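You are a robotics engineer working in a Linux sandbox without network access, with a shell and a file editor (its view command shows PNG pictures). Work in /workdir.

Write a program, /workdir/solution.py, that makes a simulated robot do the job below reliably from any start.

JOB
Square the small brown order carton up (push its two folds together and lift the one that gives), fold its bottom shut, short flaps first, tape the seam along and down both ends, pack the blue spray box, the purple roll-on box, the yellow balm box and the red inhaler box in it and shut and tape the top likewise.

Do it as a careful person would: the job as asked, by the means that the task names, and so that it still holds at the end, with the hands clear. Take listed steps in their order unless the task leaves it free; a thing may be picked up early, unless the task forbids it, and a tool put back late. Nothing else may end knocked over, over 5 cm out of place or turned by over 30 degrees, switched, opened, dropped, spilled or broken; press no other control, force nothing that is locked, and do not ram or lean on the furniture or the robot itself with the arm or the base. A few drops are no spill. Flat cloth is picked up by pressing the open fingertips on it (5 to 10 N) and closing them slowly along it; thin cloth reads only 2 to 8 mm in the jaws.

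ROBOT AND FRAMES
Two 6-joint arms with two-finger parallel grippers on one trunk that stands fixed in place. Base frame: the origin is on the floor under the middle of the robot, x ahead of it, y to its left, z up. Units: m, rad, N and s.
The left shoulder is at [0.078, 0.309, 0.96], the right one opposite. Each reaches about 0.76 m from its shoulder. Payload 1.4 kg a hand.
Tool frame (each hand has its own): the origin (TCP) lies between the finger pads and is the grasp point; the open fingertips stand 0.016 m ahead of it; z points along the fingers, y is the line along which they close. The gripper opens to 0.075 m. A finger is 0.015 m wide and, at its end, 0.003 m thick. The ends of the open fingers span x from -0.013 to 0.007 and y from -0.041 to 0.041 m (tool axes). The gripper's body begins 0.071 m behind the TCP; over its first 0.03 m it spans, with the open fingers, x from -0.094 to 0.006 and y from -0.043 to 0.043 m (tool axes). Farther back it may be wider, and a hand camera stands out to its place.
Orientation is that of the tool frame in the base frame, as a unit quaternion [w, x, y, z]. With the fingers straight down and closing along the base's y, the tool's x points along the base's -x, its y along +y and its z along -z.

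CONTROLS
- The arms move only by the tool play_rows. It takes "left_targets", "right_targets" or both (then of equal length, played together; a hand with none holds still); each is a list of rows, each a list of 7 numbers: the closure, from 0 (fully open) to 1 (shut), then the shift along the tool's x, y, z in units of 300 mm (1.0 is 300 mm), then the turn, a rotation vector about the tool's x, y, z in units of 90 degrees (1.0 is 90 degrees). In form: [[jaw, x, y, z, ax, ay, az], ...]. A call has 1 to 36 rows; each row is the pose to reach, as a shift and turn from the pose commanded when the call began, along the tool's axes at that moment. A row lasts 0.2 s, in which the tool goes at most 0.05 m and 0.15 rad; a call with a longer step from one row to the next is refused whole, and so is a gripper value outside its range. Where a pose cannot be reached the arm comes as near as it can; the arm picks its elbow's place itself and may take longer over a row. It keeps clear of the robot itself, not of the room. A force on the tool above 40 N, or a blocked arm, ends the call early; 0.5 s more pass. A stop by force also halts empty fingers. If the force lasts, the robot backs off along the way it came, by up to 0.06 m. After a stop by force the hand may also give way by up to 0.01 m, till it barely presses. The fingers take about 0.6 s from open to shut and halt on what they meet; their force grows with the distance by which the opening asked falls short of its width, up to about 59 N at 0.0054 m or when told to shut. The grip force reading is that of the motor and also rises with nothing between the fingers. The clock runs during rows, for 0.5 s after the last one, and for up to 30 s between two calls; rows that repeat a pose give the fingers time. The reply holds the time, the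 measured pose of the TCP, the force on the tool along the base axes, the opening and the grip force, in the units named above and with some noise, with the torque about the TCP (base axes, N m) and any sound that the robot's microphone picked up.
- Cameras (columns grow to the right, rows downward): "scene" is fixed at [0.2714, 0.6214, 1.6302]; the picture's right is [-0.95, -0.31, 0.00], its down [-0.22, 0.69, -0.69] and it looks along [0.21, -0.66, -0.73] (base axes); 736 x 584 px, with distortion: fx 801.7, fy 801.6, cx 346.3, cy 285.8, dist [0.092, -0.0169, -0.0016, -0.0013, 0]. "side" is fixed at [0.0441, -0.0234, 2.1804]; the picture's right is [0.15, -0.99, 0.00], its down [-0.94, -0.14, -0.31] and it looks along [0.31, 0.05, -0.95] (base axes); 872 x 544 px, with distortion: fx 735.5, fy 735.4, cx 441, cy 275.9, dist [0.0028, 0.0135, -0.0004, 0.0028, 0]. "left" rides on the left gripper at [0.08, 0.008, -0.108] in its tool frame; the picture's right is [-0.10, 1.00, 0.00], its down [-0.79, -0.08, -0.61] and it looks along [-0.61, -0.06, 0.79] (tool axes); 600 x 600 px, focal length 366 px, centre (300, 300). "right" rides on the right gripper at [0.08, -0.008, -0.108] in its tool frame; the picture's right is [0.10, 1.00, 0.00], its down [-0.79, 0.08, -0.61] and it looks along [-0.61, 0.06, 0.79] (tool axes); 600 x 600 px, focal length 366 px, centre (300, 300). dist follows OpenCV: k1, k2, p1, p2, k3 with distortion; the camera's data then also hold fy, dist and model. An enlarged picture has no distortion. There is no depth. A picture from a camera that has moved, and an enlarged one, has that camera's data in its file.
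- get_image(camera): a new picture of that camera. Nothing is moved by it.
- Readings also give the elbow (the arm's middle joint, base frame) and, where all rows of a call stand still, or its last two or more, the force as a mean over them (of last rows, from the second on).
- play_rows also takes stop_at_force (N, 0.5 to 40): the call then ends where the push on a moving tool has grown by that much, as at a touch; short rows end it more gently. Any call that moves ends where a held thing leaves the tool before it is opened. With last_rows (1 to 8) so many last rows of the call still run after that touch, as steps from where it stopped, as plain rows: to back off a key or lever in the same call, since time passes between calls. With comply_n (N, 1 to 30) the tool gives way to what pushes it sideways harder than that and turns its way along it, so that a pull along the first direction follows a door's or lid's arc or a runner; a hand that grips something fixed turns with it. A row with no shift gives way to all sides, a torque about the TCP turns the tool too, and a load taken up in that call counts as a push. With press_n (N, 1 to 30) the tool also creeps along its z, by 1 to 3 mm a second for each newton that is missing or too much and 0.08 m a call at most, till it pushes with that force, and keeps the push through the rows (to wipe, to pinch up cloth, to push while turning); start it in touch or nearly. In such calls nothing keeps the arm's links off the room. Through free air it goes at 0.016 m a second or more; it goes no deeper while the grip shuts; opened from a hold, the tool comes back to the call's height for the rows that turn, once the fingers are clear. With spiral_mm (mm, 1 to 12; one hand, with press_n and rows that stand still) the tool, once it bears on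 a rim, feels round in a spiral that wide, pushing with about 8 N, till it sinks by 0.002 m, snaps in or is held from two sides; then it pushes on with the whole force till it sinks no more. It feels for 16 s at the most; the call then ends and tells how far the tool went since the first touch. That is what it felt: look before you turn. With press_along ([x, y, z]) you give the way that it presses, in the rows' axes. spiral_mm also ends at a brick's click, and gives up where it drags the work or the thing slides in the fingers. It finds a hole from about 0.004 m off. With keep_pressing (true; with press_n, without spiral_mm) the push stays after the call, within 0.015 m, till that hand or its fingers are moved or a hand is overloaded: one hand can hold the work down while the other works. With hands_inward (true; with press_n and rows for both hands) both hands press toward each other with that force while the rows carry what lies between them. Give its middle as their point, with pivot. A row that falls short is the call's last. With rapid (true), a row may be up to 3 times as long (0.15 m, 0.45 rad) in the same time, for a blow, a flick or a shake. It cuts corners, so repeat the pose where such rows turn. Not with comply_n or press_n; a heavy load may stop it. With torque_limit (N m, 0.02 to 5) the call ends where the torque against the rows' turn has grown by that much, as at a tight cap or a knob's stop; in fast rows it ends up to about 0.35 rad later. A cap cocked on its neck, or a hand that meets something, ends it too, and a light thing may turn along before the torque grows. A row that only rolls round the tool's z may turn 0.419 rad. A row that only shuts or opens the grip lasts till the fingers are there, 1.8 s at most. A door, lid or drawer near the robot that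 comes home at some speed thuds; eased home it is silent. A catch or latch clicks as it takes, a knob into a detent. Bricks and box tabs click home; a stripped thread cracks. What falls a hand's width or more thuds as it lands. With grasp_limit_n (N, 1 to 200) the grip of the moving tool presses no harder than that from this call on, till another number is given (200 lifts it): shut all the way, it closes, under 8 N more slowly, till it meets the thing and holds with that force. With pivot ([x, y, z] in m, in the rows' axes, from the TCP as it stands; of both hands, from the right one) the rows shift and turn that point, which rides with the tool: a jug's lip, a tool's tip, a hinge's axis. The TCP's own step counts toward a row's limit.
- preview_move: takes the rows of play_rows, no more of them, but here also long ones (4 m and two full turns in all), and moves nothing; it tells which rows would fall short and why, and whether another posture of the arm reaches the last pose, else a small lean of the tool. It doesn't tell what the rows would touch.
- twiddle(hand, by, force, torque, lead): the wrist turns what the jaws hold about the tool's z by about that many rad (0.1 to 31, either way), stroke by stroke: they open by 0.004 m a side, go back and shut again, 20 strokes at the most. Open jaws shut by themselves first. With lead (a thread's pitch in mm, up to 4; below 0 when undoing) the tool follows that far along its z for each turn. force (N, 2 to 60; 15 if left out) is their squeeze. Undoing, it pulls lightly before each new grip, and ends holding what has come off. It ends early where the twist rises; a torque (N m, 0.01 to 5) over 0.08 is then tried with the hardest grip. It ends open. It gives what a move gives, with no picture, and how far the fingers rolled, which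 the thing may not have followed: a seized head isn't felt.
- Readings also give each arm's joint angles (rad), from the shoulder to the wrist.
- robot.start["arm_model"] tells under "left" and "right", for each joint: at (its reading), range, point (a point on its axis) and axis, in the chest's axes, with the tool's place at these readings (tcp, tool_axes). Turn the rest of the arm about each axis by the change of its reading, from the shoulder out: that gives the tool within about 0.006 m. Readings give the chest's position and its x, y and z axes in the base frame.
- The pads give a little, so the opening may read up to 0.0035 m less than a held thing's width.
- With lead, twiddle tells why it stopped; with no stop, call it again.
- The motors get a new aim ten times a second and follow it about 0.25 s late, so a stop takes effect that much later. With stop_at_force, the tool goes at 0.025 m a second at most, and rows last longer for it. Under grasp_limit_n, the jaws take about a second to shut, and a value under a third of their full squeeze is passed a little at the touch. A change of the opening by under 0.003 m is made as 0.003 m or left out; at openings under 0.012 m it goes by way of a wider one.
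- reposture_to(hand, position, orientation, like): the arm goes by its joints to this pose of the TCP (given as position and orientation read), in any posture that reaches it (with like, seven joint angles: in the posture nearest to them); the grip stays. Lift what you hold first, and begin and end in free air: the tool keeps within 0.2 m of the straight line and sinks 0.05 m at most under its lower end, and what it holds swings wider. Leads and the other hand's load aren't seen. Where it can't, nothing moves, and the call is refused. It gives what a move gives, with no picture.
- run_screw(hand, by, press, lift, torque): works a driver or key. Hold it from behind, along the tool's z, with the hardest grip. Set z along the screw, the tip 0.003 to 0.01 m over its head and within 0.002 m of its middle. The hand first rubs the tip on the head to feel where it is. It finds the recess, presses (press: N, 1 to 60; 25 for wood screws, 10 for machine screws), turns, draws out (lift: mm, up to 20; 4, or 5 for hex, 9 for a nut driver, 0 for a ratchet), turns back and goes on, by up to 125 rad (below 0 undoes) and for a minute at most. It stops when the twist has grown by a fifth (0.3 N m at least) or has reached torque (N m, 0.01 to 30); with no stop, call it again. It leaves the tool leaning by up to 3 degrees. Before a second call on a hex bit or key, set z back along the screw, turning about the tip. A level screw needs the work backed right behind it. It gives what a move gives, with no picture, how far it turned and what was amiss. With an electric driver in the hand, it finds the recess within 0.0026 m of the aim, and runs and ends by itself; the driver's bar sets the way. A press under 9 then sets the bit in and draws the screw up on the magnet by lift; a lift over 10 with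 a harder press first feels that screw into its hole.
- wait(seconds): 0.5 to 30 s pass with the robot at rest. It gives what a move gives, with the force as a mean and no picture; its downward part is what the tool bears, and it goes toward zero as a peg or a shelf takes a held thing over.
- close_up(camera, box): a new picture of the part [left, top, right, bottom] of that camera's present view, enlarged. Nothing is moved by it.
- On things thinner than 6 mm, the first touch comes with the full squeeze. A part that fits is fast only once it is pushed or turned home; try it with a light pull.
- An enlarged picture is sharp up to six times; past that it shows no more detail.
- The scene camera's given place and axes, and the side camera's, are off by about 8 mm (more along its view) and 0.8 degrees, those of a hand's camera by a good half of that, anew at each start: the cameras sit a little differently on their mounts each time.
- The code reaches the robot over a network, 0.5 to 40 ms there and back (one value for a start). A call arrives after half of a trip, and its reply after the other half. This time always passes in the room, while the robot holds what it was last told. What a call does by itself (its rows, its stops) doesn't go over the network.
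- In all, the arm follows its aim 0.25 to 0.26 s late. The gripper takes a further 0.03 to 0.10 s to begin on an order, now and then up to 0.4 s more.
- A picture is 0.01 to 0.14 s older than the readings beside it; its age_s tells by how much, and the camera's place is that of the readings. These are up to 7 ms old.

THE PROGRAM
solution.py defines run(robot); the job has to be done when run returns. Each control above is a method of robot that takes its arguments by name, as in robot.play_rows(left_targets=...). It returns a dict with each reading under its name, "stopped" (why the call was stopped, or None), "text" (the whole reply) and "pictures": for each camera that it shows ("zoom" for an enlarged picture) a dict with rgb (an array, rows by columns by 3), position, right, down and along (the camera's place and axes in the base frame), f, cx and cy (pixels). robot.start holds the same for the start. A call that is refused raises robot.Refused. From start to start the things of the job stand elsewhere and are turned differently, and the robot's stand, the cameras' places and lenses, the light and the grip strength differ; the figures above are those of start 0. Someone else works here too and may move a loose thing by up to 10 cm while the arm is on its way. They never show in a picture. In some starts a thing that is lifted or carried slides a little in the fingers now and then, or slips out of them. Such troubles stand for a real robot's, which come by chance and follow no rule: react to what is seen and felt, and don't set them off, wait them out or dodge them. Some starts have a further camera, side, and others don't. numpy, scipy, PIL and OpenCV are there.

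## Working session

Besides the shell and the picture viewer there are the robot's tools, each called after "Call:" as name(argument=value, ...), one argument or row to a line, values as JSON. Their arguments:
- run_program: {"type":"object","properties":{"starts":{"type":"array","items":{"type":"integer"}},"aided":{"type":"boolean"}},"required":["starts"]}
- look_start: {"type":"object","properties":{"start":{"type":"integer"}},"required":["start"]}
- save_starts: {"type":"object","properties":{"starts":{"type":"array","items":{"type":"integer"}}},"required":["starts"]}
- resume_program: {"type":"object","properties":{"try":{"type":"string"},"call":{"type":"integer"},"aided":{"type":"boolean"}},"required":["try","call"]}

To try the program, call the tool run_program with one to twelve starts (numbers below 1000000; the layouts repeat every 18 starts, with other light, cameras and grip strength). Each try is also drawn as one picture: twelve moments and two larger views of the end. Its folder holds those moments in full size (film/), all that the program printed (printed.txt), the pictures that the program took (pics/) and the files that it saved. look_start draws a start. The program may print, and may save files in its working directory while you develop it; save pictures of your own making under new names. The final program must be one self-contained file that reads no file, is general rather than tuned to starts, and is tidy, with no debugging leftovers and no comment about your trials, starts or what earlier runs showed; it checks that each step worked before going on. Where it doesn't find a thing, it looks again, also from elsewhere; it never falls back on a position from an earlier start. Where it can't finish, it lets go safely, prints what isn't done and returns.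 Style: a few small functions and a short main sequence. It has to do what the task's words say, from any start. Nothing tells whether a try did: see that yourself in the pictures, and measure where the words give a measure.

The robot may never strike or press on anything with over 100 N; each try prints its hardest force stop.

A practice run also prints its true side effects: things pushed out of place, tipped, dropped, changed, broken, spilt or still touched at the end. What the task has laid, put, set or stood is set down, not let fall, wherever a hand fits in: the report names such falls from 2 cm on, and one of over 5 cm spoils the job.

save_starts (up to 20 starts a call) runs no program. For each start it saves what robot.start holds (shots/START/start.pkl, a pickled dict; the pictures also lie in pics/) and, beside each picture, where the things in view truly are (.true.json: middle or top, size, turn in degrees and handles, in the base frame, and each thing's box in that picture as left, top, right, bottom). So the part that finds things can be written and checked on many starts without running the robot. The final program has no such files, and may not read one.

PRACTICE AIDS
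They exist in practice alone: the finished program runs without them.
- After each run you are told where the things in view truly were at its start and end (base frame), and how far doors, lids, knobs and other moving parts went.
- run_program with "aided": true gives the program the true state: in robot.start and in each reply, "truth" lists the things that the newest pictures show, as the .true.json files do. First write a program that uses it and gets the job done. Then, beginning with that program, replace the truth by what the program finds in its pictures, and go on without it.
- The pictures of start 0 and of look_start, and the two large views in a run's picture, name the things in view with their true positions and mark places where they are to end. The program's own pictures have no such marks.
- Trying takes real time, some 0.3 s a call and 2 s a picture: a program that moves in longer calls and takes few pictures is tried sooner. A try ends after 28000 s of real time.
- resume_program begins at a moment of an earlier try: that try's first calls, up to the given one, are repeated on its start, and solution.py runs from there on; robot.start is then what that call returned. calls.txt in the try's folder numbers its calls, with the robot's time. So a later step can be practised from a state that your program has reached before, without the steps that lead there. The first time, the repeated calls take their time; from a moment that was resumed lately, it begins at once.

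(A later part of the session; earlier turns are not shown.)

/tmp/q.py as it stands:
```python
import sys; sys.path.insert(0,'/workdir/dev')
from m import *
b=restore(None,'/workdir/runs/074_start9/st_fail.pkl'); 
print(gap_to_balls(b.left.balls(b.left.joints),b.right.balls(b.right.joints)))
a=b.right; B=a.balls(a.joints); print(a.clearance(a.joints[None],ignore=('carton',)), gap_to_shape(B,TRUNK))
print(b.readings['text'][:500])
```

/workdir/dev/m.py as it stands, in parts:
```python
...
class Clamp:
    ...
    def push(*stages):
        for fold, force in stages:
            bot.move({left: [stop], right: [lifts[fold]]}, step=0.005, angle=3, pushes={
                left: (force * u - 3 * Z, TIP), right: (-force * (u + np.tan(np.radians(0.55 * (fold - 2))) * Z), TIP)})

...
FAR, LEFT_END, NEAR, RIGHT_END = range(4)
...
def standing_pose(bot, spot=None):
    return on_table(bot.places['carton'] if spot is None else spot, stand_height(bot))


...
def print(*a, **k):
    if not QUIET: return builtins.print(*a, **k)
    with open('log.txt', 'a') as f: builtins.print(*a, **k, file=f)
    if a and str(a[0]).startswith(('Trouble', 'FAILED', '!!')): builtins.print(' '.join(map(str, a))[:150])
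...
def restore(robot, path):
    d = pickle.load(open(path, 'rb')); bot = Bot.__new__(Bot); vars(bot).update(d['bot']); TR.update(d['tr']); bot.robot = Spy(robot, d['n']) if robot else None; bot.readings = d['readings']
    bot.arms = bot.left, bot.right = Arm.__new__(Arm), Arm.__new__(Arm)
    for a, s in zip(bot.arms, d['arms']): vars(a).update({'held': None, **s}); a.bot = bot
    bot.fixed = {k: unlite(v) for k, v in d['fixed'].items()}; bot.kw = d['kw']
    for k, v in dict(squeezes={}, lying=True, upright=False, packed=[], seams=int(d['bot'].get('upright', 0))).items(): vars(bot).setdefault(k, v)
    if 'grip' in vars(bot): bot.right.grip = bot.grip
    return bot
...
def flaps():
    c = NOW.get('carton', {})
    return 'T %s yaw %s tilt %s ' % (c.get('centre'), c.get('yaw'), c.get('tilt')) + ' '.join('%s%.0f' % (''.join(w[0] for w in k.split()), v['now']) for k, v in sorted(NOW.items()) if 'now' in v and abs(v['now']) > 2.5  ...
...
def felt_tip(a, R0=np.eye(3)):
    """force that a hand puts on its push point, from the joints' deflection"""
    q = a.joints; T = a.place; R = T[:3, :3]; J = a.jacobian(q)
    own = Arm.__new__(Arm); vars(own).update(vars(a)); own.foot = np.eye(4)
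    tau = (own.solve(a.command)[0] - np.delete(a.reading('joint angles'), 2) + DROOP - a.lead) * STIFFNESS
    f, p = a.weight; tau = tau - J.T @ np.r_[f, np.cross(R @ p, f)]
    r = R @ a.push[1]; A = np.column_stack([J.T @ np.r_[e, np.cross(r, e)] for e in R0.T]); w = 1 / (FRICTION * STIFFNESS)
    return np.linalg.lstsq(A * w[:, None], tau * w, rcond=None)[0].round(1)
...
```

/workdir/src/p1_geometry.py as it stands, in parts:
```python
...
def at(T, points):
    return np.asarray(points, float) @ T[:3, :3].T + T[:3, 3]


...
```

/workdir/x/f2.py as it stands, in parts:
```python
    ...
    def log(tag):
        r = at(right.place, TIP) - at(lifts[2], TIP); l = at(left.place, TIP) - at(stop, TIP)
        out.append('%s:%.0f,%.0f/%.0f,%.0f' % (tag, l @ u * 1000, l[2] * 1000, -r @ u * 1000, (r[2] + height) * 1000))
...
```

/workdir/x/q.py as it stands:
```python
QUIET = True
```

```bash
cd /workdir/dev && cat > t8.py <<'EOF'
from q import *
import re,os
for d in sorted(glob.glob('/workdir/runs/1[3-5][3-6]_start*')):
    if not os.path.exists(d+'/log.txt'): continue
    for f in sorted(glob.glob(d+'/st_c*.pkl'),key=lambda p:int(re.findall(r'c(\d+)',p)[-1])):
        bot=restore(None,f); l=bot.left
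        if abs(l.push[0][2]+12)<0.1 and not bot.right.held and not bot.lying:
            K=standing_pose(bot); p=l.push[1]
            print(d.split('/')[-1],f.split('_')[-1][:-4],'up' if bot.upright else 'legs','BAD' if bot.flaps[NEAR]<90 else '   ',((l.place-l.goal)[:3,3]@K[:3,:3]*1000).round(0),((at(l.place,p)-at(l.goal,p))@K[:3,:3]*1000).round(0),felt_tip(l,K[:3,:3]))
EOF
python3 t8.py | sed 's/\. / /g; s/\.\]/]/g' | tr -s ' '; sed -n '/^def against_flap/,/^def true_up/p' ../src/p7*.py | head -60
```

```text
133_start12 c485 legs [ 1 5 -0] [ 2 5 -0] [ -1.9 -1.1 -13.8]
133_start12 c955 up [2 6 1] [3 6 0] [ 0.2 -2.7 -11.1]
133_start14 c442 legs [ 4 3 -3] [ 4 3 -3] [ -1.5 -0.8 -12.9]
133_start14 c916 up [14 -9 -1] [14 -9 -1] [ 0.3 -3.1 -9.6]
133_start15 c455 legs [ 4 1 -2] [ 4 1 -3] [ -0.9 -0.3 -11.7]
133_start15 c936 up [11 -4 -1] [11 -4 -2] [ 0.9 -3 -8.6]
133_start17 c520 legs [-0 6 -0] [-0 6 -0] [ -0.8 -1.5 -12.7]
133_start17 c988 up [3 2 1] [3 2 0] [ 2.7 -1.4 -8.5]
133_start21 c473 legs [-1 4 -2] [-1 4 -2] [ -0.4 -1.1 -12.2]
133_start21 c942 up [4 1 1] [5 0 0] [ 1.7 -1.4 -8.9]
133_start28 c465 legs [3 3 0] [ 4 3 -0] [ 1.2 -1.6 -10.4]
133_start28 c1072 up [6 1 1] [6 1 0] [ 1.3 -1.7 -9.5]
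135_start19 c536 legs [ 3 2 -0] [ 3 2 -1] [ -1.5 -0.5 -12.9]
135_start19 c997 up [12 -8 1] [12 -8 0] [ 1 -3.2 -8.1]
135_start26 c615 legs [ 8 -6 -3] [ 9 -6 -3] [ 1.5 -3.7 -9.9]
135_start26 c1076 up BAD [ 17 -18 -1] [ 18 -18 -2] [-0.4 -3.8 -9.2]
135_start26 c1130 up [ 4 3 -2] [ 4 4 -3] [ -1.6 -0.9 -13 ]
135_start27 c515 legs [ 0 2 -1] [ 0 2 -1] [ -0.9 -0.3 -11.8]
135_start27 c942 up [5 3 0] [ 6 3 -0] [ 2.1 -1.9 -8.9]
135_start31 c468 legs [4 1 0] [ 4 1 -0] [ 1.5 -1.6 -10.3]
135_start31 c934 up [1 2 0] [2 2 0] [ 1 -0.7 -10 ]
135_start34 c399 legs [ 4 0 -1] [ 4 0 -1] [ -1.5 -0.3 -12.9]
135_start34 c883 up [ 14 -10 1] [ 14 -10 1] [ 0.2 -3.3 -8.9]
135_start40 c452 legs [ 6 3 -0] [ 7 2 -1] [ 1.2 -1.3 -10.5]
135_start40 c936 up [7 1 0] [7 1 0] [ -1.2 -1.9 -12.4]
136_start18 c491 legs [ 1 2 -2] [ 1 2 -2] [ -1.4 -0.7 -12.1]
136_start23 c583 legs [ 11 -14 -2] [ 12 -14 -2] [ 1.8 -3.4 -8.1]
136_start23 c743 legs [-3 -0 -1] [-3 -0 -1] [ 0.1 0.9 -10.8]
136_start23 c1151 up BAD [ 20 -16 0] [ 20 -16 -0] [ 0.4 -3 -8 ]
136_start23 c1204 up [ 6 4 -0] [ 6 4 -1] [ -0.1 -1.9 -11 ]
156_start18 c460 legs [ 3 2 -2] [ 3 2 -2] [ -1.3 -0.5 -11.9]
156_start20 c626 legs [ 2 -2 1] [ 3 -2 1] [ 2.3 -1.6 -9.6]
156_start20 c776 legs [-2 -1 1] [-2 -1 1] [ -0.6 1.5 -12.1]
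156_start23 c499 legs [ 3 5 -3] [ 3 5 -3] [ -0.9 -2.1 -13.1]
156_start23 c988 up BAD [ 15 -15 -0] [ 15 -15 -1] [ 0.3 -3.6 -8.1]
156_start23 c1047 up [ 4 4 -1] [ 4 5 -1] [ -5.6 -2.1 -16.8]
156_start25 c586 legs [3 2 1] [3 2 0] [ -2.5 -0.6 -14.3]
156_start25 c1116 up BAD [ 17 -18 1] [ 18 -19 1] [ 1 -2.9 -7 ]
156_start25 c1169 up [3 3 0] [3 3 0] [ -1.7 -0.6 -13.6]
156_start29 c532 legs [3 3 0] [ 4 2 -0] [ 1.5 -1.8 -9.5]
156_start29 c964 up [ 1 5 -0] [ 1 5 -1] [ -1.2 -0.7 -12.8]
156_start33 c557 legs [ 1 2 -1] [ 2 2 -2] [ 1.3 -1.5 -10.3]
156_start33 c1125 up [ 8 -4 0] [ 8 -5 -0] [ -3.3 -1.8 -14.5]
def against_flap(bot, k, angle, r, aside, R, tip=TIP):
    """The tool with tip on a flap's outer face, r from the hinge; the push that folds the flap; tip."""
    F = flap_frame(bot, k, angle)
    return tip_at(at(F, [0, r, CARD / 2]) + aside, R, tip), -CREASE / r * F[:3, 2], tip


def push_flaps(bot, K, steps, share=1, **how):
    """Takes hands to poses, with pushes, that are given in the carton's frame K."""
    bot.move({arm: [K @ T] for arm, (T, _, _) in steps.items()}, **how,
             pushes={arm: (share * K[:3, :3] @ force, tip) for arm, (_, force, tip) in steps.items()})


def fold_short_flaps(bot):
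    """Folds both short flaps at once, lest the carton slide; the open right fingers then hold both down."""
    left, right = bot.arms

    def by_left(angle):
        r, pitch = (np.interp(angle, (0, 42, 97), values) for values in ((0.064, 0.054, 0.038), (10, 25, 25)))
        return against_flap(bot, LEFT_END, angle, r, 0.022 * Y, facing(180, pitch))

    def by_right(angle):
        r, pitch = (np.interp(angle, (0, 42, 95), values) for values in ((0.066, 0.058, 0.0625), (62, 70, 76)))
        return against_flap(bot, RIGHT_END, angle, r, 0.034 * Y, facing(-90, pitch), TIP - OPEN / 2 * Y)

    start = np.clip(min(bot.flaps[[LEFT_END, RIGHT_END]]), 0, 30)
    ready = {left: shifted(by_left(start)[0], 0.015 * X), right: shifted(by_right(start)[0], -0.015 * X)}
    K = approach(bot, {left: (shifted(ready[left], [0.03, 0, 0.03]), 0.05), right: (shifted(ready[right], 0.04 * Z), OPEN)})
    bot.move({arm: [K @ T] for arm, T in ready.items()}, step=0.012)
    bot.settle(left, right)
    push_flaps(bot, K, {left: by_left(start), right: by_right(start)}, 0, step=0.005)
    for first, second in ((10, 10), (25, 25), (42, 42), (68, 48), (84, 60), (97, 74), (97, 95)):
        if first > start:
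            push_flaps(bot, K, {left: by_left(first), right: by_right(second)}, step=0.005)
    left.press(0 * Z, K @ shifted(by_left(97)[0], [0.03, 0, 0.035]), K @ shifted(by_left(97)[0], [0.09, 0, 0.06]), step=0.012)
    right.press(-2 * CREASE / 0.0625 * Z)
    right.settle(rounds=2)
    bot.flaps[[LEFT_END, RIGHT_END]] = 95
    put_standing_carton(bot)


def end_pinch(bot, k, angle):
    """A hold on a long flap's end; a shallower one if the other long flap has sprung into the way."""
    if k == FAR and bot.flaps[NEAR] > 20:
        return pinch(bot, k, 0.097, 0.057, 20, angle)
    return pinch(bot, k, 0.089, 0.057, 28 if bot.upright else 20, angle)


def roll_long_flap(bot, k, end):
    """The left fingers pinch a long flap at its end and roll it most of the way shut."""
    left = bot.left
    opening = np.interp(bot.flaps[k], (30, 60), (0.04, 0.024))
    K = approach(bot, {left: (backed(end_pinch(bot, k, bot.flaps[k]), 0.055), opening)})
    start = bot.flaps[k]
    left.move(K @ backed(end_pinch(bot, k, start), 0.04))
    left.settle()
    left.move(K @ end_pinch(bot, k, start), step=0.008)
    left.set_jaws(0, grasp_limit_n=40)
    check(holds_card(left), 'a long flap was not gripped')
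    left.press(-3 * Z)
    left.move(*[K @ end_pinch(bot, k, angle) for angle in np.linspace(start, end, 6)[1:]], step=0.006, angle=3.5)
```

```bash
cd /workdir; ls; wc -l src/*.py; ls runs | tail -8
```

```text
dev
pics
runs
shots
solution.py
src
start0
tools
v
x
   225 src/harness.py
   150 src/p1_geometry.py
   451 src/p2_arm.py
   247 src/p3_vision.py
   403 src/p4_things.py
   429 src/p5_boxes.py
   184 src/p6_square.py
   344 src/p7_close.py
   235 src/p8_tape.py
   159 src/p8b_pack.py
    73 src/p9_main.py
  2900 total
154_start25
155_start17
156_start18
156_start20
156_start23
156_start25
156_start29
156_start33
```

```bash
cd /workdir; cat src/p7*.py
```

```text
# ---------------------------------------------------------------------------- the standing carton
# Its frame has x along the seam, toward the left hand, and y toward the right shoulder.

FAR, LEFT_END, NEAR, RIGHT_END = range(4)
TOP = (LONG_WALL + CARD) / 2
LEGS = LONG_WALL / 2 + FLAP
CREASE = 0.2    # the torque that bends a flap


def stand_height(bot):
    return TOP if bot.upright else LEGS


def standing_pose(bot, spot=None):
    return on_table(bot.places['carton'] if spot is None else spot, stand_height(bot))


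def standing_carton(bot, x):
    """The shape for a spot, the angle between the walls, those of the upper flaps, and maybe how it and its legs lean."""
    K, (lean, far, near) = standing_pose(bot, x[:3]), x[8:] if len(x) > 8 and not bot.upright else (0, 0, 0)
    return carton_shape(turned(K, K[:3, 0], lean, at(K, TOP * Z)), x[3], x[4:8], np.array([far, 0, near, 0]) + 90 * bot.upright)


def put_standing_carton(bot, spot=None, flaps=None):
    bot.places['carton'], bot.lying = bot.places['carton'] if spot is None else spot, False
    bot.flaps = bot.flaps if flaps is None else np.array(flaps, float)
    bot.obstacles['carton'] = standing_carton(bot, np.r_[bot.places['carton'], bot.fold, bot.flaps])


def fit_carton(bot, spot, flaps, views, reach, loose):
    spread = np.r_[reach, reach, 400 * reach, 4, loose * np.ones(4), 1.5, 2, 2]
    return Fit(bot, lambda x: standing_carton(bot, x), np.r_[spot, bot.fold, flaps, 0, 0, 0], spread, views, CARD_AND_TAPE,
               reach, others_than(bot, 'carton', *bot.packed))


def accept_carton(bot, fit):
    if fit.quality > 0.55 and fit.support > 80 and (fit.doubt[:3] < [0.002, 0.002, 1]).all():
        bot.fold = fit.x[3]
        put_standing_carton(bot, fit.x[:3], fit.x[4:8])
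        fit.teach()
        return True


def standing_fits(bot, views):
    """Fits of the standing carton, begun with the ways in which folded flaps spring back."""
    spot, size = bot.places['carton'], (LONG, WIDE, stand_height(bot) + TOP + 0.03)
    found = locate(views, CARD_AND_TAPE, size, Map(spot[:2], (0.25, 0.25)), np.arange(38, 218, 6))[1]
    for start in [found] + [spot] * (not bot.lying):
        for flaps in ((0, 0, 0, 0), (0, 45, 0, 45), (45, 87, 0, 87), (55, 87, 55, 87), (90, 90, 90, 90)):
            yield fit_carton(bot, start, flaps, views, 0.03, 15)


def find_carton(bot):
    """Looks for the carton afresh: it may have been moved, have sprung open or lie on its side."""
    for slopes in ((35, 60), (50, 85), (25, 50)):
        views = carton_views(bot, slopes)
        fits = [(fit, accept_lying_carton) for fit in lying_fits(bot, views)] if not bot.packed else []
        fits += [(fit, accept_carton) for fit in standing_fits(bot, views)] if bot.fold > 70 else []
        fit, accept = max(fits, key=lambda found: found[0].support * found[0].quality)
        if accept(bot, fit):
            return
    raise Trouble('the carton is not clearly seen')


def track_carton(bot, *arms, loose=10):
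    """Looks at the standing carton; loose tells how far its folded flaps may be from where they should."""
    views, folded = [bot.look(arm) for arm in arms] + bot.look_fixed(at(standing_pose(bot), 0.03 * Z), 0.25), bot.flaps > 10
    fit = fit_carton(bot, bot.places['carton'], bot.flaps * folded, views, 0.015, np.where(folded, loose, 2.5))
    check(accept_carton(bot, fit), 'the carton is not as it should be')


def approach(bot, stations):
    """Brings hands to poses in the carton's frame, with given openings, and looks at it from there."""
    for _ in range(3):
        start = bot.places['carton']
        for arm, (T, opening) in sorted(stations.items(), key=lambda station: -station[0].side):
            arm.travel(standing_pose(bot) @ T, opening)
        track_carton(bot, *stations)
        if near_spot(bot.places['carton'], start, 0.012, 5):
            return standing_pose(bot)
    raise Trouble('the carton keeps moving')


def flap_frame(bot, k, angle):
    """At the middle of an upper flap's hinge: x along it, y toward its free edge, z outward."""
    return carton_shape(np.eye(4), bot.fold, [angle] * 4)[0][3 * k + 1] @ pose(-FLAP / 2 * Y)


def pinch(bot, k, x, r, pitch, angle=0):
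    """A hand's hold on a long flap that is folded by angle."""
    unfolded = flap_frame(bot, k, 0)
    return flap_frame(bot, k, angle) @ inverse(unfolded) @ pose(unfolded[:3, 3] * [0, 1, 1] + [x, 0, r], facing(180, pitch))


def holds_card(arm):
    return 0.001 < arm.reading('opening') < 0.008


def work_spot(bot, aside=0):
    """The one place where both hands can do all their work on the carton, or one to the left of it."""
    return free_spot_near(bot, [0.415 - 0.4 * aside, aside - 0.17, 131], 0.1, 0.017, (LONG + 0.01, WIDE + 0.01), (0.27, 0.05))


def flap_hold(bot, K, carried, tilts):
    """The best way to pinch the far flap of the carton at K and to take it through the poses carried.

    The tool may begin tilted about the hinge's direction; the carton then follows that tilt first.
    """
    choices = list(itertools.product((0.01, 0.04, -0.02), (52, 65, 40, 30), tilts))
    options = []
    for x, pitch, tilt in choices:
        hold = pinch(bot, FAR, x, FLAP - min(0.071 * way(pitch)[1] - 0.018, 0.038), pitch, bot.flaps[FAR])
        inside = turned(K @ hold, K[:3, 0], tilt, at(K @ hold, 0 * Z))
        tilted = turned(K, K[:3, 0], tilt, at(K, [0, WIDE / 2 + CARD, -stand_height(bot)]))
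        options.append([backed(inside, 0.075), inside] + [T @ hold for T in [tilted] + carried] + [backed(carried[-1] @ hold, 0.075)])
    costs = [0.05 * abs(x - 0.01) + 5e-5 * abs(pitch - 52) + 2e-4 * tilt for x, pitch, tilt in choices]
    return bot.left.choose(options, costs, ignore=('carton',), opening=0.04)


def carry_by_flap(bot, path):
    left, (outside, inside, tilted, *carried, away) = bot.left, path
    left.travel(outside, 0.04)
    left.settle()
    left.move(inside, step=0.01)
    left.move(tilted, step=0.012, opening=0)
    left.set_jaws(0, grasp_limit_n=40)
    check(holds_card(left), 'the flap was not gripped')
    left.move(*carried[:-1], step=0.012, angle=4)
    left.settle(rounds=2)
    left.move(carried[-1], step=0.003)
    held = holds_card(left)
    left.set_jaws(0.04)
    left.move(away, step=0.012)
    check(held, 'the carton slipped out of the fingers')


def stand_up(bot):
    """Stands the lying carton on its far end: at first on its top flaps, later on its taped bottom."""
    if not bot.lying:
        return
    goal = pack_spot(bot) if bot.upright else work_spot(bot)

    def plan():
        start = bot.places['carton'] + [0, 0, 180]
        spots = np.linspace(start, np.r_[goal[:2], start[2] + wrap(goal[2] - start[2])], 3)
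        rolled = [on_table(spot, stand_height(bot) * way(roll)[1] + (WIDE / 2 + CARD) * way(roll)[0] + lift) @ pose(0, turn(X, roll - 90))
                  for spot, roll, lift in zip(spots[[0, 0, 1, 2, 2, 2]], (0, 40, 70, 90, 90, 90), (0, 0.035, 0.03, 0.03, 0.012, 0))]
        return flap_hold(bot, rolled[0], rolled[1:], (4, 8, 12, 18, 26))

    start = bot.places['carton']
    hover(bot.left, plan()[0], 0.04, 0.03)
    track_lying_carton(bot, bot.left)
    check(near_spot(bot.places['carton'], start, 0.012, 5), 'the carton has moved')
    carry_by_flap(bot, plan())
    put_standing_carton(bot, goal)
    track_carton(bot, bot.left)


def drag_carton(bot, goal):
    """Brings the standing carton to a spot by its far flap."""
    def plan():
        spots = stroke(bot.places['carton'], goal)[0]
        return flap_hold(bot, standing_pose(bot), [standing_pose(bot, spots[1])] * 2, (0,))

    for tolerance in ((0.012, 3.5), (0.017, 4.5), (0.02, 6)):
        if near_spot(bot.places['carton'], goal, *tolerance):
            return
        rest(bot.right)
        approach(bot, {bot.left: (inverse(standing_pose(bot)) @ plan()[0], 0.04)})
        carry_by_flap(bot, plan())
        put_standing_carton(bot, goal)
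        track_carton(bot, bot.left)
    check(near_spot(bot.places['carton'], goal, 0.02, 6), 'the carton does not follow the hand')


def shove_carton(bot, goal):
    """Both hands slide the carton by its ends, if need be and if they can; folded flaps are no handle."""
    shape = carton_shape(np.eye(4), bot.fold, bot.flaps, [90 * bot.upright] * 4)
    frames = [standing_pose(bot, spot) for spot in np.linspace(*stroke(bot.places['carton'], goal)[0], 3)]
    clamp = Clamp(bot, 'carton', shape, (LONG / 2 + CARD, 0.056, 0.027), frames, (0, 0, 0), 0.025, OPEN)
    if clamp.score > 0 and not near_spot(bot.places['carton'], goal, 0.022, 5):
        clamp.hover()
        clamp.play(3.9, 0)
        put_standing_carton(bot, goal)
        track_carton(bot, *bot.arms, loose=4)


def true_up(bot):
    """Shears the standing carton by its long flaps till it is square, or the short flaps would jam."""
    left, right = bot.arms
    for overshoot in (2, 4, 7, 11, None):
        if bot.seams or abs(bot.fold - 90) < 2.5:
            return
        check(overshoot, 'the standing carton does not stay square')
        holds = {left: pinch(bot, FAR, 0.04, 0.06, 45, bot.flaps[FAR]), right: pinch(bot, NEAR, -0.05, 0.06, 62, bot.flaps[NEAR])}
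        K = approach(bot, {arm: (backed(T, 0.055), 0.04) for arm, T in holds.items()})
        bot.move({arm: [K @ T] for arm, T in holds.items()}, step=0.01)
        bot.settle(left, right)
        bot.move({left: [], right: []}, opening=0)
        wanted = 90 + (overshoot if bot.fold < 90 else -1)
        right.move_by(K[:3, :3] @ (way(wanted) - way(bot.fold)) * WIDE, step=0.004)
        bot.settle(left, right, ignore=(Z, K[:3, 1]), rounds=2)
        bot.move({left: [], right: []}, opening=0.04)
        bot.move({arm: [backed(arm.goal, 0.055)] for arm in bot.arms}, step=0.012)
        bot.fold = 90
        track_carton(bot, left, right)


# ---------------------------------------------------------------------------- folding the flaps

def against_flap(bot, k, angle, r, aside, R, tip=TIP):
    """The tool with tip on a flap's outer face, r from the hinge; the push that folds the flap; tip."""
    F = flap_frame(bot, k, angle)
    return tip_at(at(F, [0, r, CARD / 2]) + aside, R, tip), -CREASE / r * F[:3, 2], tip


def push_flaps(bot, K, steps, share=1, **how):
    """Takes hands to poses, with pushes, that are given in the carton's frame K."""
    bot.move({arm: [K @ T] for arm, (T, _, _) in steps.items()}, **how,
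             pushes={arm: (share * K[:3, :3] @ force, tip) for arm, (_, force, tip) in steps.items()})


def fold_short_flaps(bot):
    """Folds both short flaps at once, lest the carton slide; the open right fingers then hold both down."""
    left, right = bot.arms

    def by_left(angle):
        r, pitch = (np.interp(angle, (0, 42, 97), values) for values in ((0.064, 0.054, 0.038), (10, 25, 25)))
        return against_flap(bot, LEFT_END, angle, r, 0.022 * Y, facing(180, pitch))

    def by_right(angle):
        r, pitch = (np.interp(angle, (0, 42, 95), values) for values in ((0.066, 0.058, 0.0625), (62, 70, 76)))
        return against_flap(bot, RIGHT_END, angle, r, 0.034 * Y, facing(-90, pitch), TIP - OPEN / 2 * Y)

    start = np.clip(min(bot.flaps[[LEFT_END, RIGHT_END]]), 0, 30)
    ready = {left: shifted(by_left(start)[0], 0.015 * X), right: shifted(by_right(start)[0], -0.015 * X)}
    K = approach(bot, {left: (shifted(ready[left], [0.03, 0, 0.03]), 0.05), right: (shifted(ready[right], 0.04 * Z), OPEN)})
    bot.move({arm: [K @ T] for arm, T in ready.items()}, step=0.012)
    bot.settle(left, right)
    push_flaps(bot, K, {left: by_left(start), right: by_right(start)}, 0, step=0.005)
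    for first, second in ((10, 10), (25, 25), (42, 42), (68, 48), (84, 60), (97, 74), (97, 95)):
        if first > start:
            push_flaps(bot, K, {left: by_left(first), right: by_right(second)}, step=0.005)
    left.press(0 * Z, K @ shifted(by_left(97)[0], [0.03, 0, 0.035]), K @ shifted(by_left(97)[0], [0.09, 0, 0.06]), step=0.012)
    right.press(-2 * CREASE / 0.0625 * Z)
    right.settle(rounds=2)
    bot.flaps[[LEFT_END, RIGHT_END]] = 95
    put_standing_carton(bot)


def end_pinch(bot, k, angle):
    """A hold on a long flap's end; a shallower one if the other long flap has sprung into the way."""
    if k == FAR and bot.flaps[NEAR] > 20:
        return pinch(bot, k, 0.097, 0.057, 20, angle)
    return pinch(bot, k, 0.089, 0.057, 28 if bot.upright else 20, angle)


def roll_long_flap(bot, k, end):
    """The left fingers pinch a long flap at its end and roll it most of the way shut."""
    left = bot.left
    opening = np.interp(bot.flaps[k], (30, 60), (0.04, 0.024))
    K = approach(bot, {left: (backed(end_pinch(bot, k, bot.flaps[k]), 0.055), opening)})
    start = bot.flaps[k]
    left.move(K @ backed(end_pinch(bot, k, start), 0.04))
    left.settle()
    left.move(K @ end_pinch(bot, k, start), step=0.008)
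    left.set_jaws(0, grasp_limit_n=40)
    check(holds_card(left), 'a long flap was not gripped')
    left.press(-3 * Z)
    left.move(*[K @ end_pinch(bot, k, angle) for angle in np.linspace(start, end, 6)[1:]], step=0.006, angle=3.5)
    bot.flaps[k] = end
    put_standing_carton(bot)
    return K


def slip_off(bot, K, k, angle):
    T = K @ end_pinch(bot, k, angle)
    bot.left.press(0 * Z, T, step=0.01)
    bot.left.set_jaws(0.016)
    bot.left.move(T, backed(shifted(T, 0.02 * K[:3, 0]), 0.03), step=0.01)


def press_far_flap(bot):
    """The right fingers leave the short flaps, once the far one holds them, and press that flat.

    They come down steeply so as not to slip, and then lean away to make room for the left arm.
    """
    right, rolled, handed = bot.right, bot.flaps[FAR] < 65, 68 if bot.upright else 73

    def on_flap(angle, R=facing(-90, 76)):
        return against_flap(bot, FAR, angle, 0.044, -0.055 * X, R)

    K = roll_long_flap(bot, FAR, handed) if rolled else standing_pose(bot)
    above = right.raised(K @ on_flap(bot.flaps[FAR])[0], 0.035)
    if right.busy:
        right.press(0 * Z, right.raised(right.goal, 0.05), step=0.012)
        right.move(above, step=0.012, opening=0)
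    else:
        right.travel(above, 0)
    right.settle()
    push_flaps(bot, K, {right: on_flap(bot.flaps[FAR])}, 1.2, step=0.005)
    if rolled:
        slip_off(bot, K, FAR, handed)
    push_flaps(bot, K, {right: on_flap(90)}, 3, step=0.005)
    right.move(K @ on_flap(90, facing(-64, 60, -18))[0], angle=4)
    bot.flaps[FAR] = 90
    put_standing_carton(bot)


def press_near_flap(bot):
    """One left finger folds the near flap flat, and the other one lands on the far flap."""
    left = bot.left

    def fork(angle):
        return against_flap(bot, NEAR, angle, 0.057, 0.066 * X, facing(195, np.interp(angle, (35, 90), (35, 50))), TIP - 0.02 * Y)

    ready = shifted(fork(35)[0], [0, 0.015, 0.015])
    if bot.flaps[NEAR] < 33:
        K = roll_long_flap(bot, NEAR, 68)
        bot.wait(5)
        slip_off(bot, K, NEAR, 42)
        left.move(K @ shifted(ready, [0.05, 0, 0.03]), K @ ready, step=0.015, opening=0.04)
    else:
        K = approach(bot, {left: (ready, 0.04)})
    left.settle()
    for angle, share in ((50, 1), (68, 1.4), (80, 1.9), (90, 2.3)):
        push_flaps(bot, K, {left: fork(angle)}, share, step=0.006, tether=True)
        left.settle(ignore=[(K @ flap_frame(bot, NEAR, angle))[:3, 2]], rounds=2, tolerance=0.006)
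    left.press(-12 * Z)
    check(np.abs((left.place - left.goal)[:3, 3] @ K[:3, 1:3]).max() < 0.013, 'the long flaps are not both held down')
    bot.right.press(0 * Z, shifted(bot.right.goal, 0.06 * Z), step=0.012)
    bot.flaps[NEAR] = 90
    put_standing_carton(bot)


def fold_flaps(bot):
    """Shuts the upper end, short flaps first; the left hand keeps holding it."""
    (drag_carton if bot.flaps[FAR] < 15 else shove_carton)(bot, work_spot(bot))
    if bot.flaps[[LEFT_END, RIGHT_END]].min() < 75:
        true_up(bot)
        fold_short_flaps(bot)
    press_far_flap(bot)
    press_near_flap(bot)
```

Call:
save_starts(
  starts=[101,257,1003,4444,20017,77777,123456,500001,654321,999999],
)

```text
shots/101: start.pkl, pics/000_scene.true.json, pics/000_right.true.json, pics/000_left.true.json, pics/000_side.true.json
shots/257: start.pkl, pics/000_scene.true.json, pics/000_right.true.json, pics/000_left.true.json, pics/000_side.true.json
shots/1003: start.pkl, pics/000_scene.true.json, pics/000_right.true.json, pics/000_left.true.json, pics/000_side.true.json
shots/4444: start.pkl, pics/000_scene.true.json, pics/000_right.true.json, pics/000_left.true.json, pics/000_side.true.json
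shots/20017: start.pkl, pics/000_scene.true.json, pics/000_right.true.json, pics/000_left.true.json, pics/000_side.true.json
shots/77777: start.pkl, pics/000_scene.true.json, pics/000_right.true.json, pics/000_left.true.json, pics/000_side.true.json
shots/123456: start.pkl, pics/000_scene.true.json, pics/000_right.true.json, pics/000_left.true.json, pics/000_side.true.json
shots/500001: start.pkl, pics/000_scene.true.json, pics/000_right.true.json, pics/000_left.true.json, pics/000_side.true.json
shots/654321: start.pkl, pics/000_scene.true.json, pics/000_right.true.json, pics/000_left.true.json, pics/000_side.true.json
shots/999999: start.pkl, pics/000_scene.true.json, pics/000_right.true.json, pics/000_left.true.json, pics/000_side.true.json
```

```bash
cd /workdir; python3 tools/build.py x=x/q.py; cat x/q.py; sed -n 1,73p src/p9_main.py
```

```text
QUIET = True


# ---------------------------------------------------------------------------- trouble

def withdraw(arm):
    """Takes a hand back, or up if it holds something, till it is clear of everything."""
    path = [arm.goal]
    for _ in range(8):
        path.append(arm.raised(path[-1], 0.025) if arm.held else arm.raised(backed(path[-1], 0.025), 0.005))
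    q, room = arm.solve(path)
    gaps = np.where(np.minimum.accumulate(room) > -0.03, np.minimum(arm.clearance(q), 0.015), -1)
    gaps[:7] -= 0.001 * np.arange(6, -1, -1) * (arm.held == 'gun')    # far enough for the tape to tear off
    if gaps[2] > -0.9 and arm.clearance(q[0]) < 0.03:
        arm.move(*path[1:gaps[2:].argmax() + 3], step=0.012)


def free_hands(bot):
    """Lets go of the carton, sets down what is carried and brings both hands to rest."""
    if not bot.lying:    # its flaps may spring up
        bot.obstacles['carton'] = block_on_table(bot.places['carton'], (LONG + 0.02, WIDE + 0.02, stand_height(bot) + LEGS))
    for arm in bot.right, bot.left:
        arm.press(0 * Z)
        if not arm.held or arm.reading('opening') < 0.015:
            let_go(arm, min(arm.reading('opening') + 0.015, OPEN))
        withdraw(arm)
    for arm in sorted(bot.arms, key=lambda arm: bool(arm.held)):
        if arm.held == 'gun':
            lay_gun_down(bot, bot.places['gun'])
        elif arm.held:
            set_box_down(bot, arm, bot.places[arm.held], 0.048)
        rest(arm)


def take_stock(bot):
    """Looks at all things anew."""
    find_carton(bot)
    track_gun(bot)
    if bot.upright and not bot.lying:
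        bot.packed += seen_inside(bot, [colour for colour in unpacked(bot) if colour not in bot.obstacles])
    for colour in unpacked(bot):
        track_box(bot, colour)


def attempt(bot, step, tries=5):
    """Whether a step could be done; after any trouble it is begun again from what is seen then."""
    for count in range(tries):
        try:
            if count:
                free_hands(bot)
            if count and 'unknown' not in bot.obstacles:
                take_stock(bot)
            step(bot)
            return True
        except Exception as trouble:
            print('Trouble:', trouble)
    return False


# ---------------------------------------------------------------------------- the job

STEPS = [('get its bearings', calibrate), ('find the things', survey), ('slide the carton aside', shift_carton_aside),
         ('stand the boxes aside', store_boxes), ('square the carton', square_carton), ('stand it up', stand_up),
         ('shut and tape its bottom', shut_and_tape), ('turn it over', turn_over), ('pack the boxes', pack_boxes),
         ('shut and tape its top', shut_and_tape), ('put the tape gun back', return_gun)]


def run(robot):
    bot = Bot(robot)
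    undone = [name for name, _ in itertools.dropwhile(lambda step: attempt(bot, step[1]), STEPS)]
    attempt(bot, free_hands, 2)
    if undone and 'home' in bot.places:
        attempt(bot, return_gun, 2)
    print('The robot did not: ' + '; '.join(undone) if undone else 'The carton is packed and taped shut.')
```

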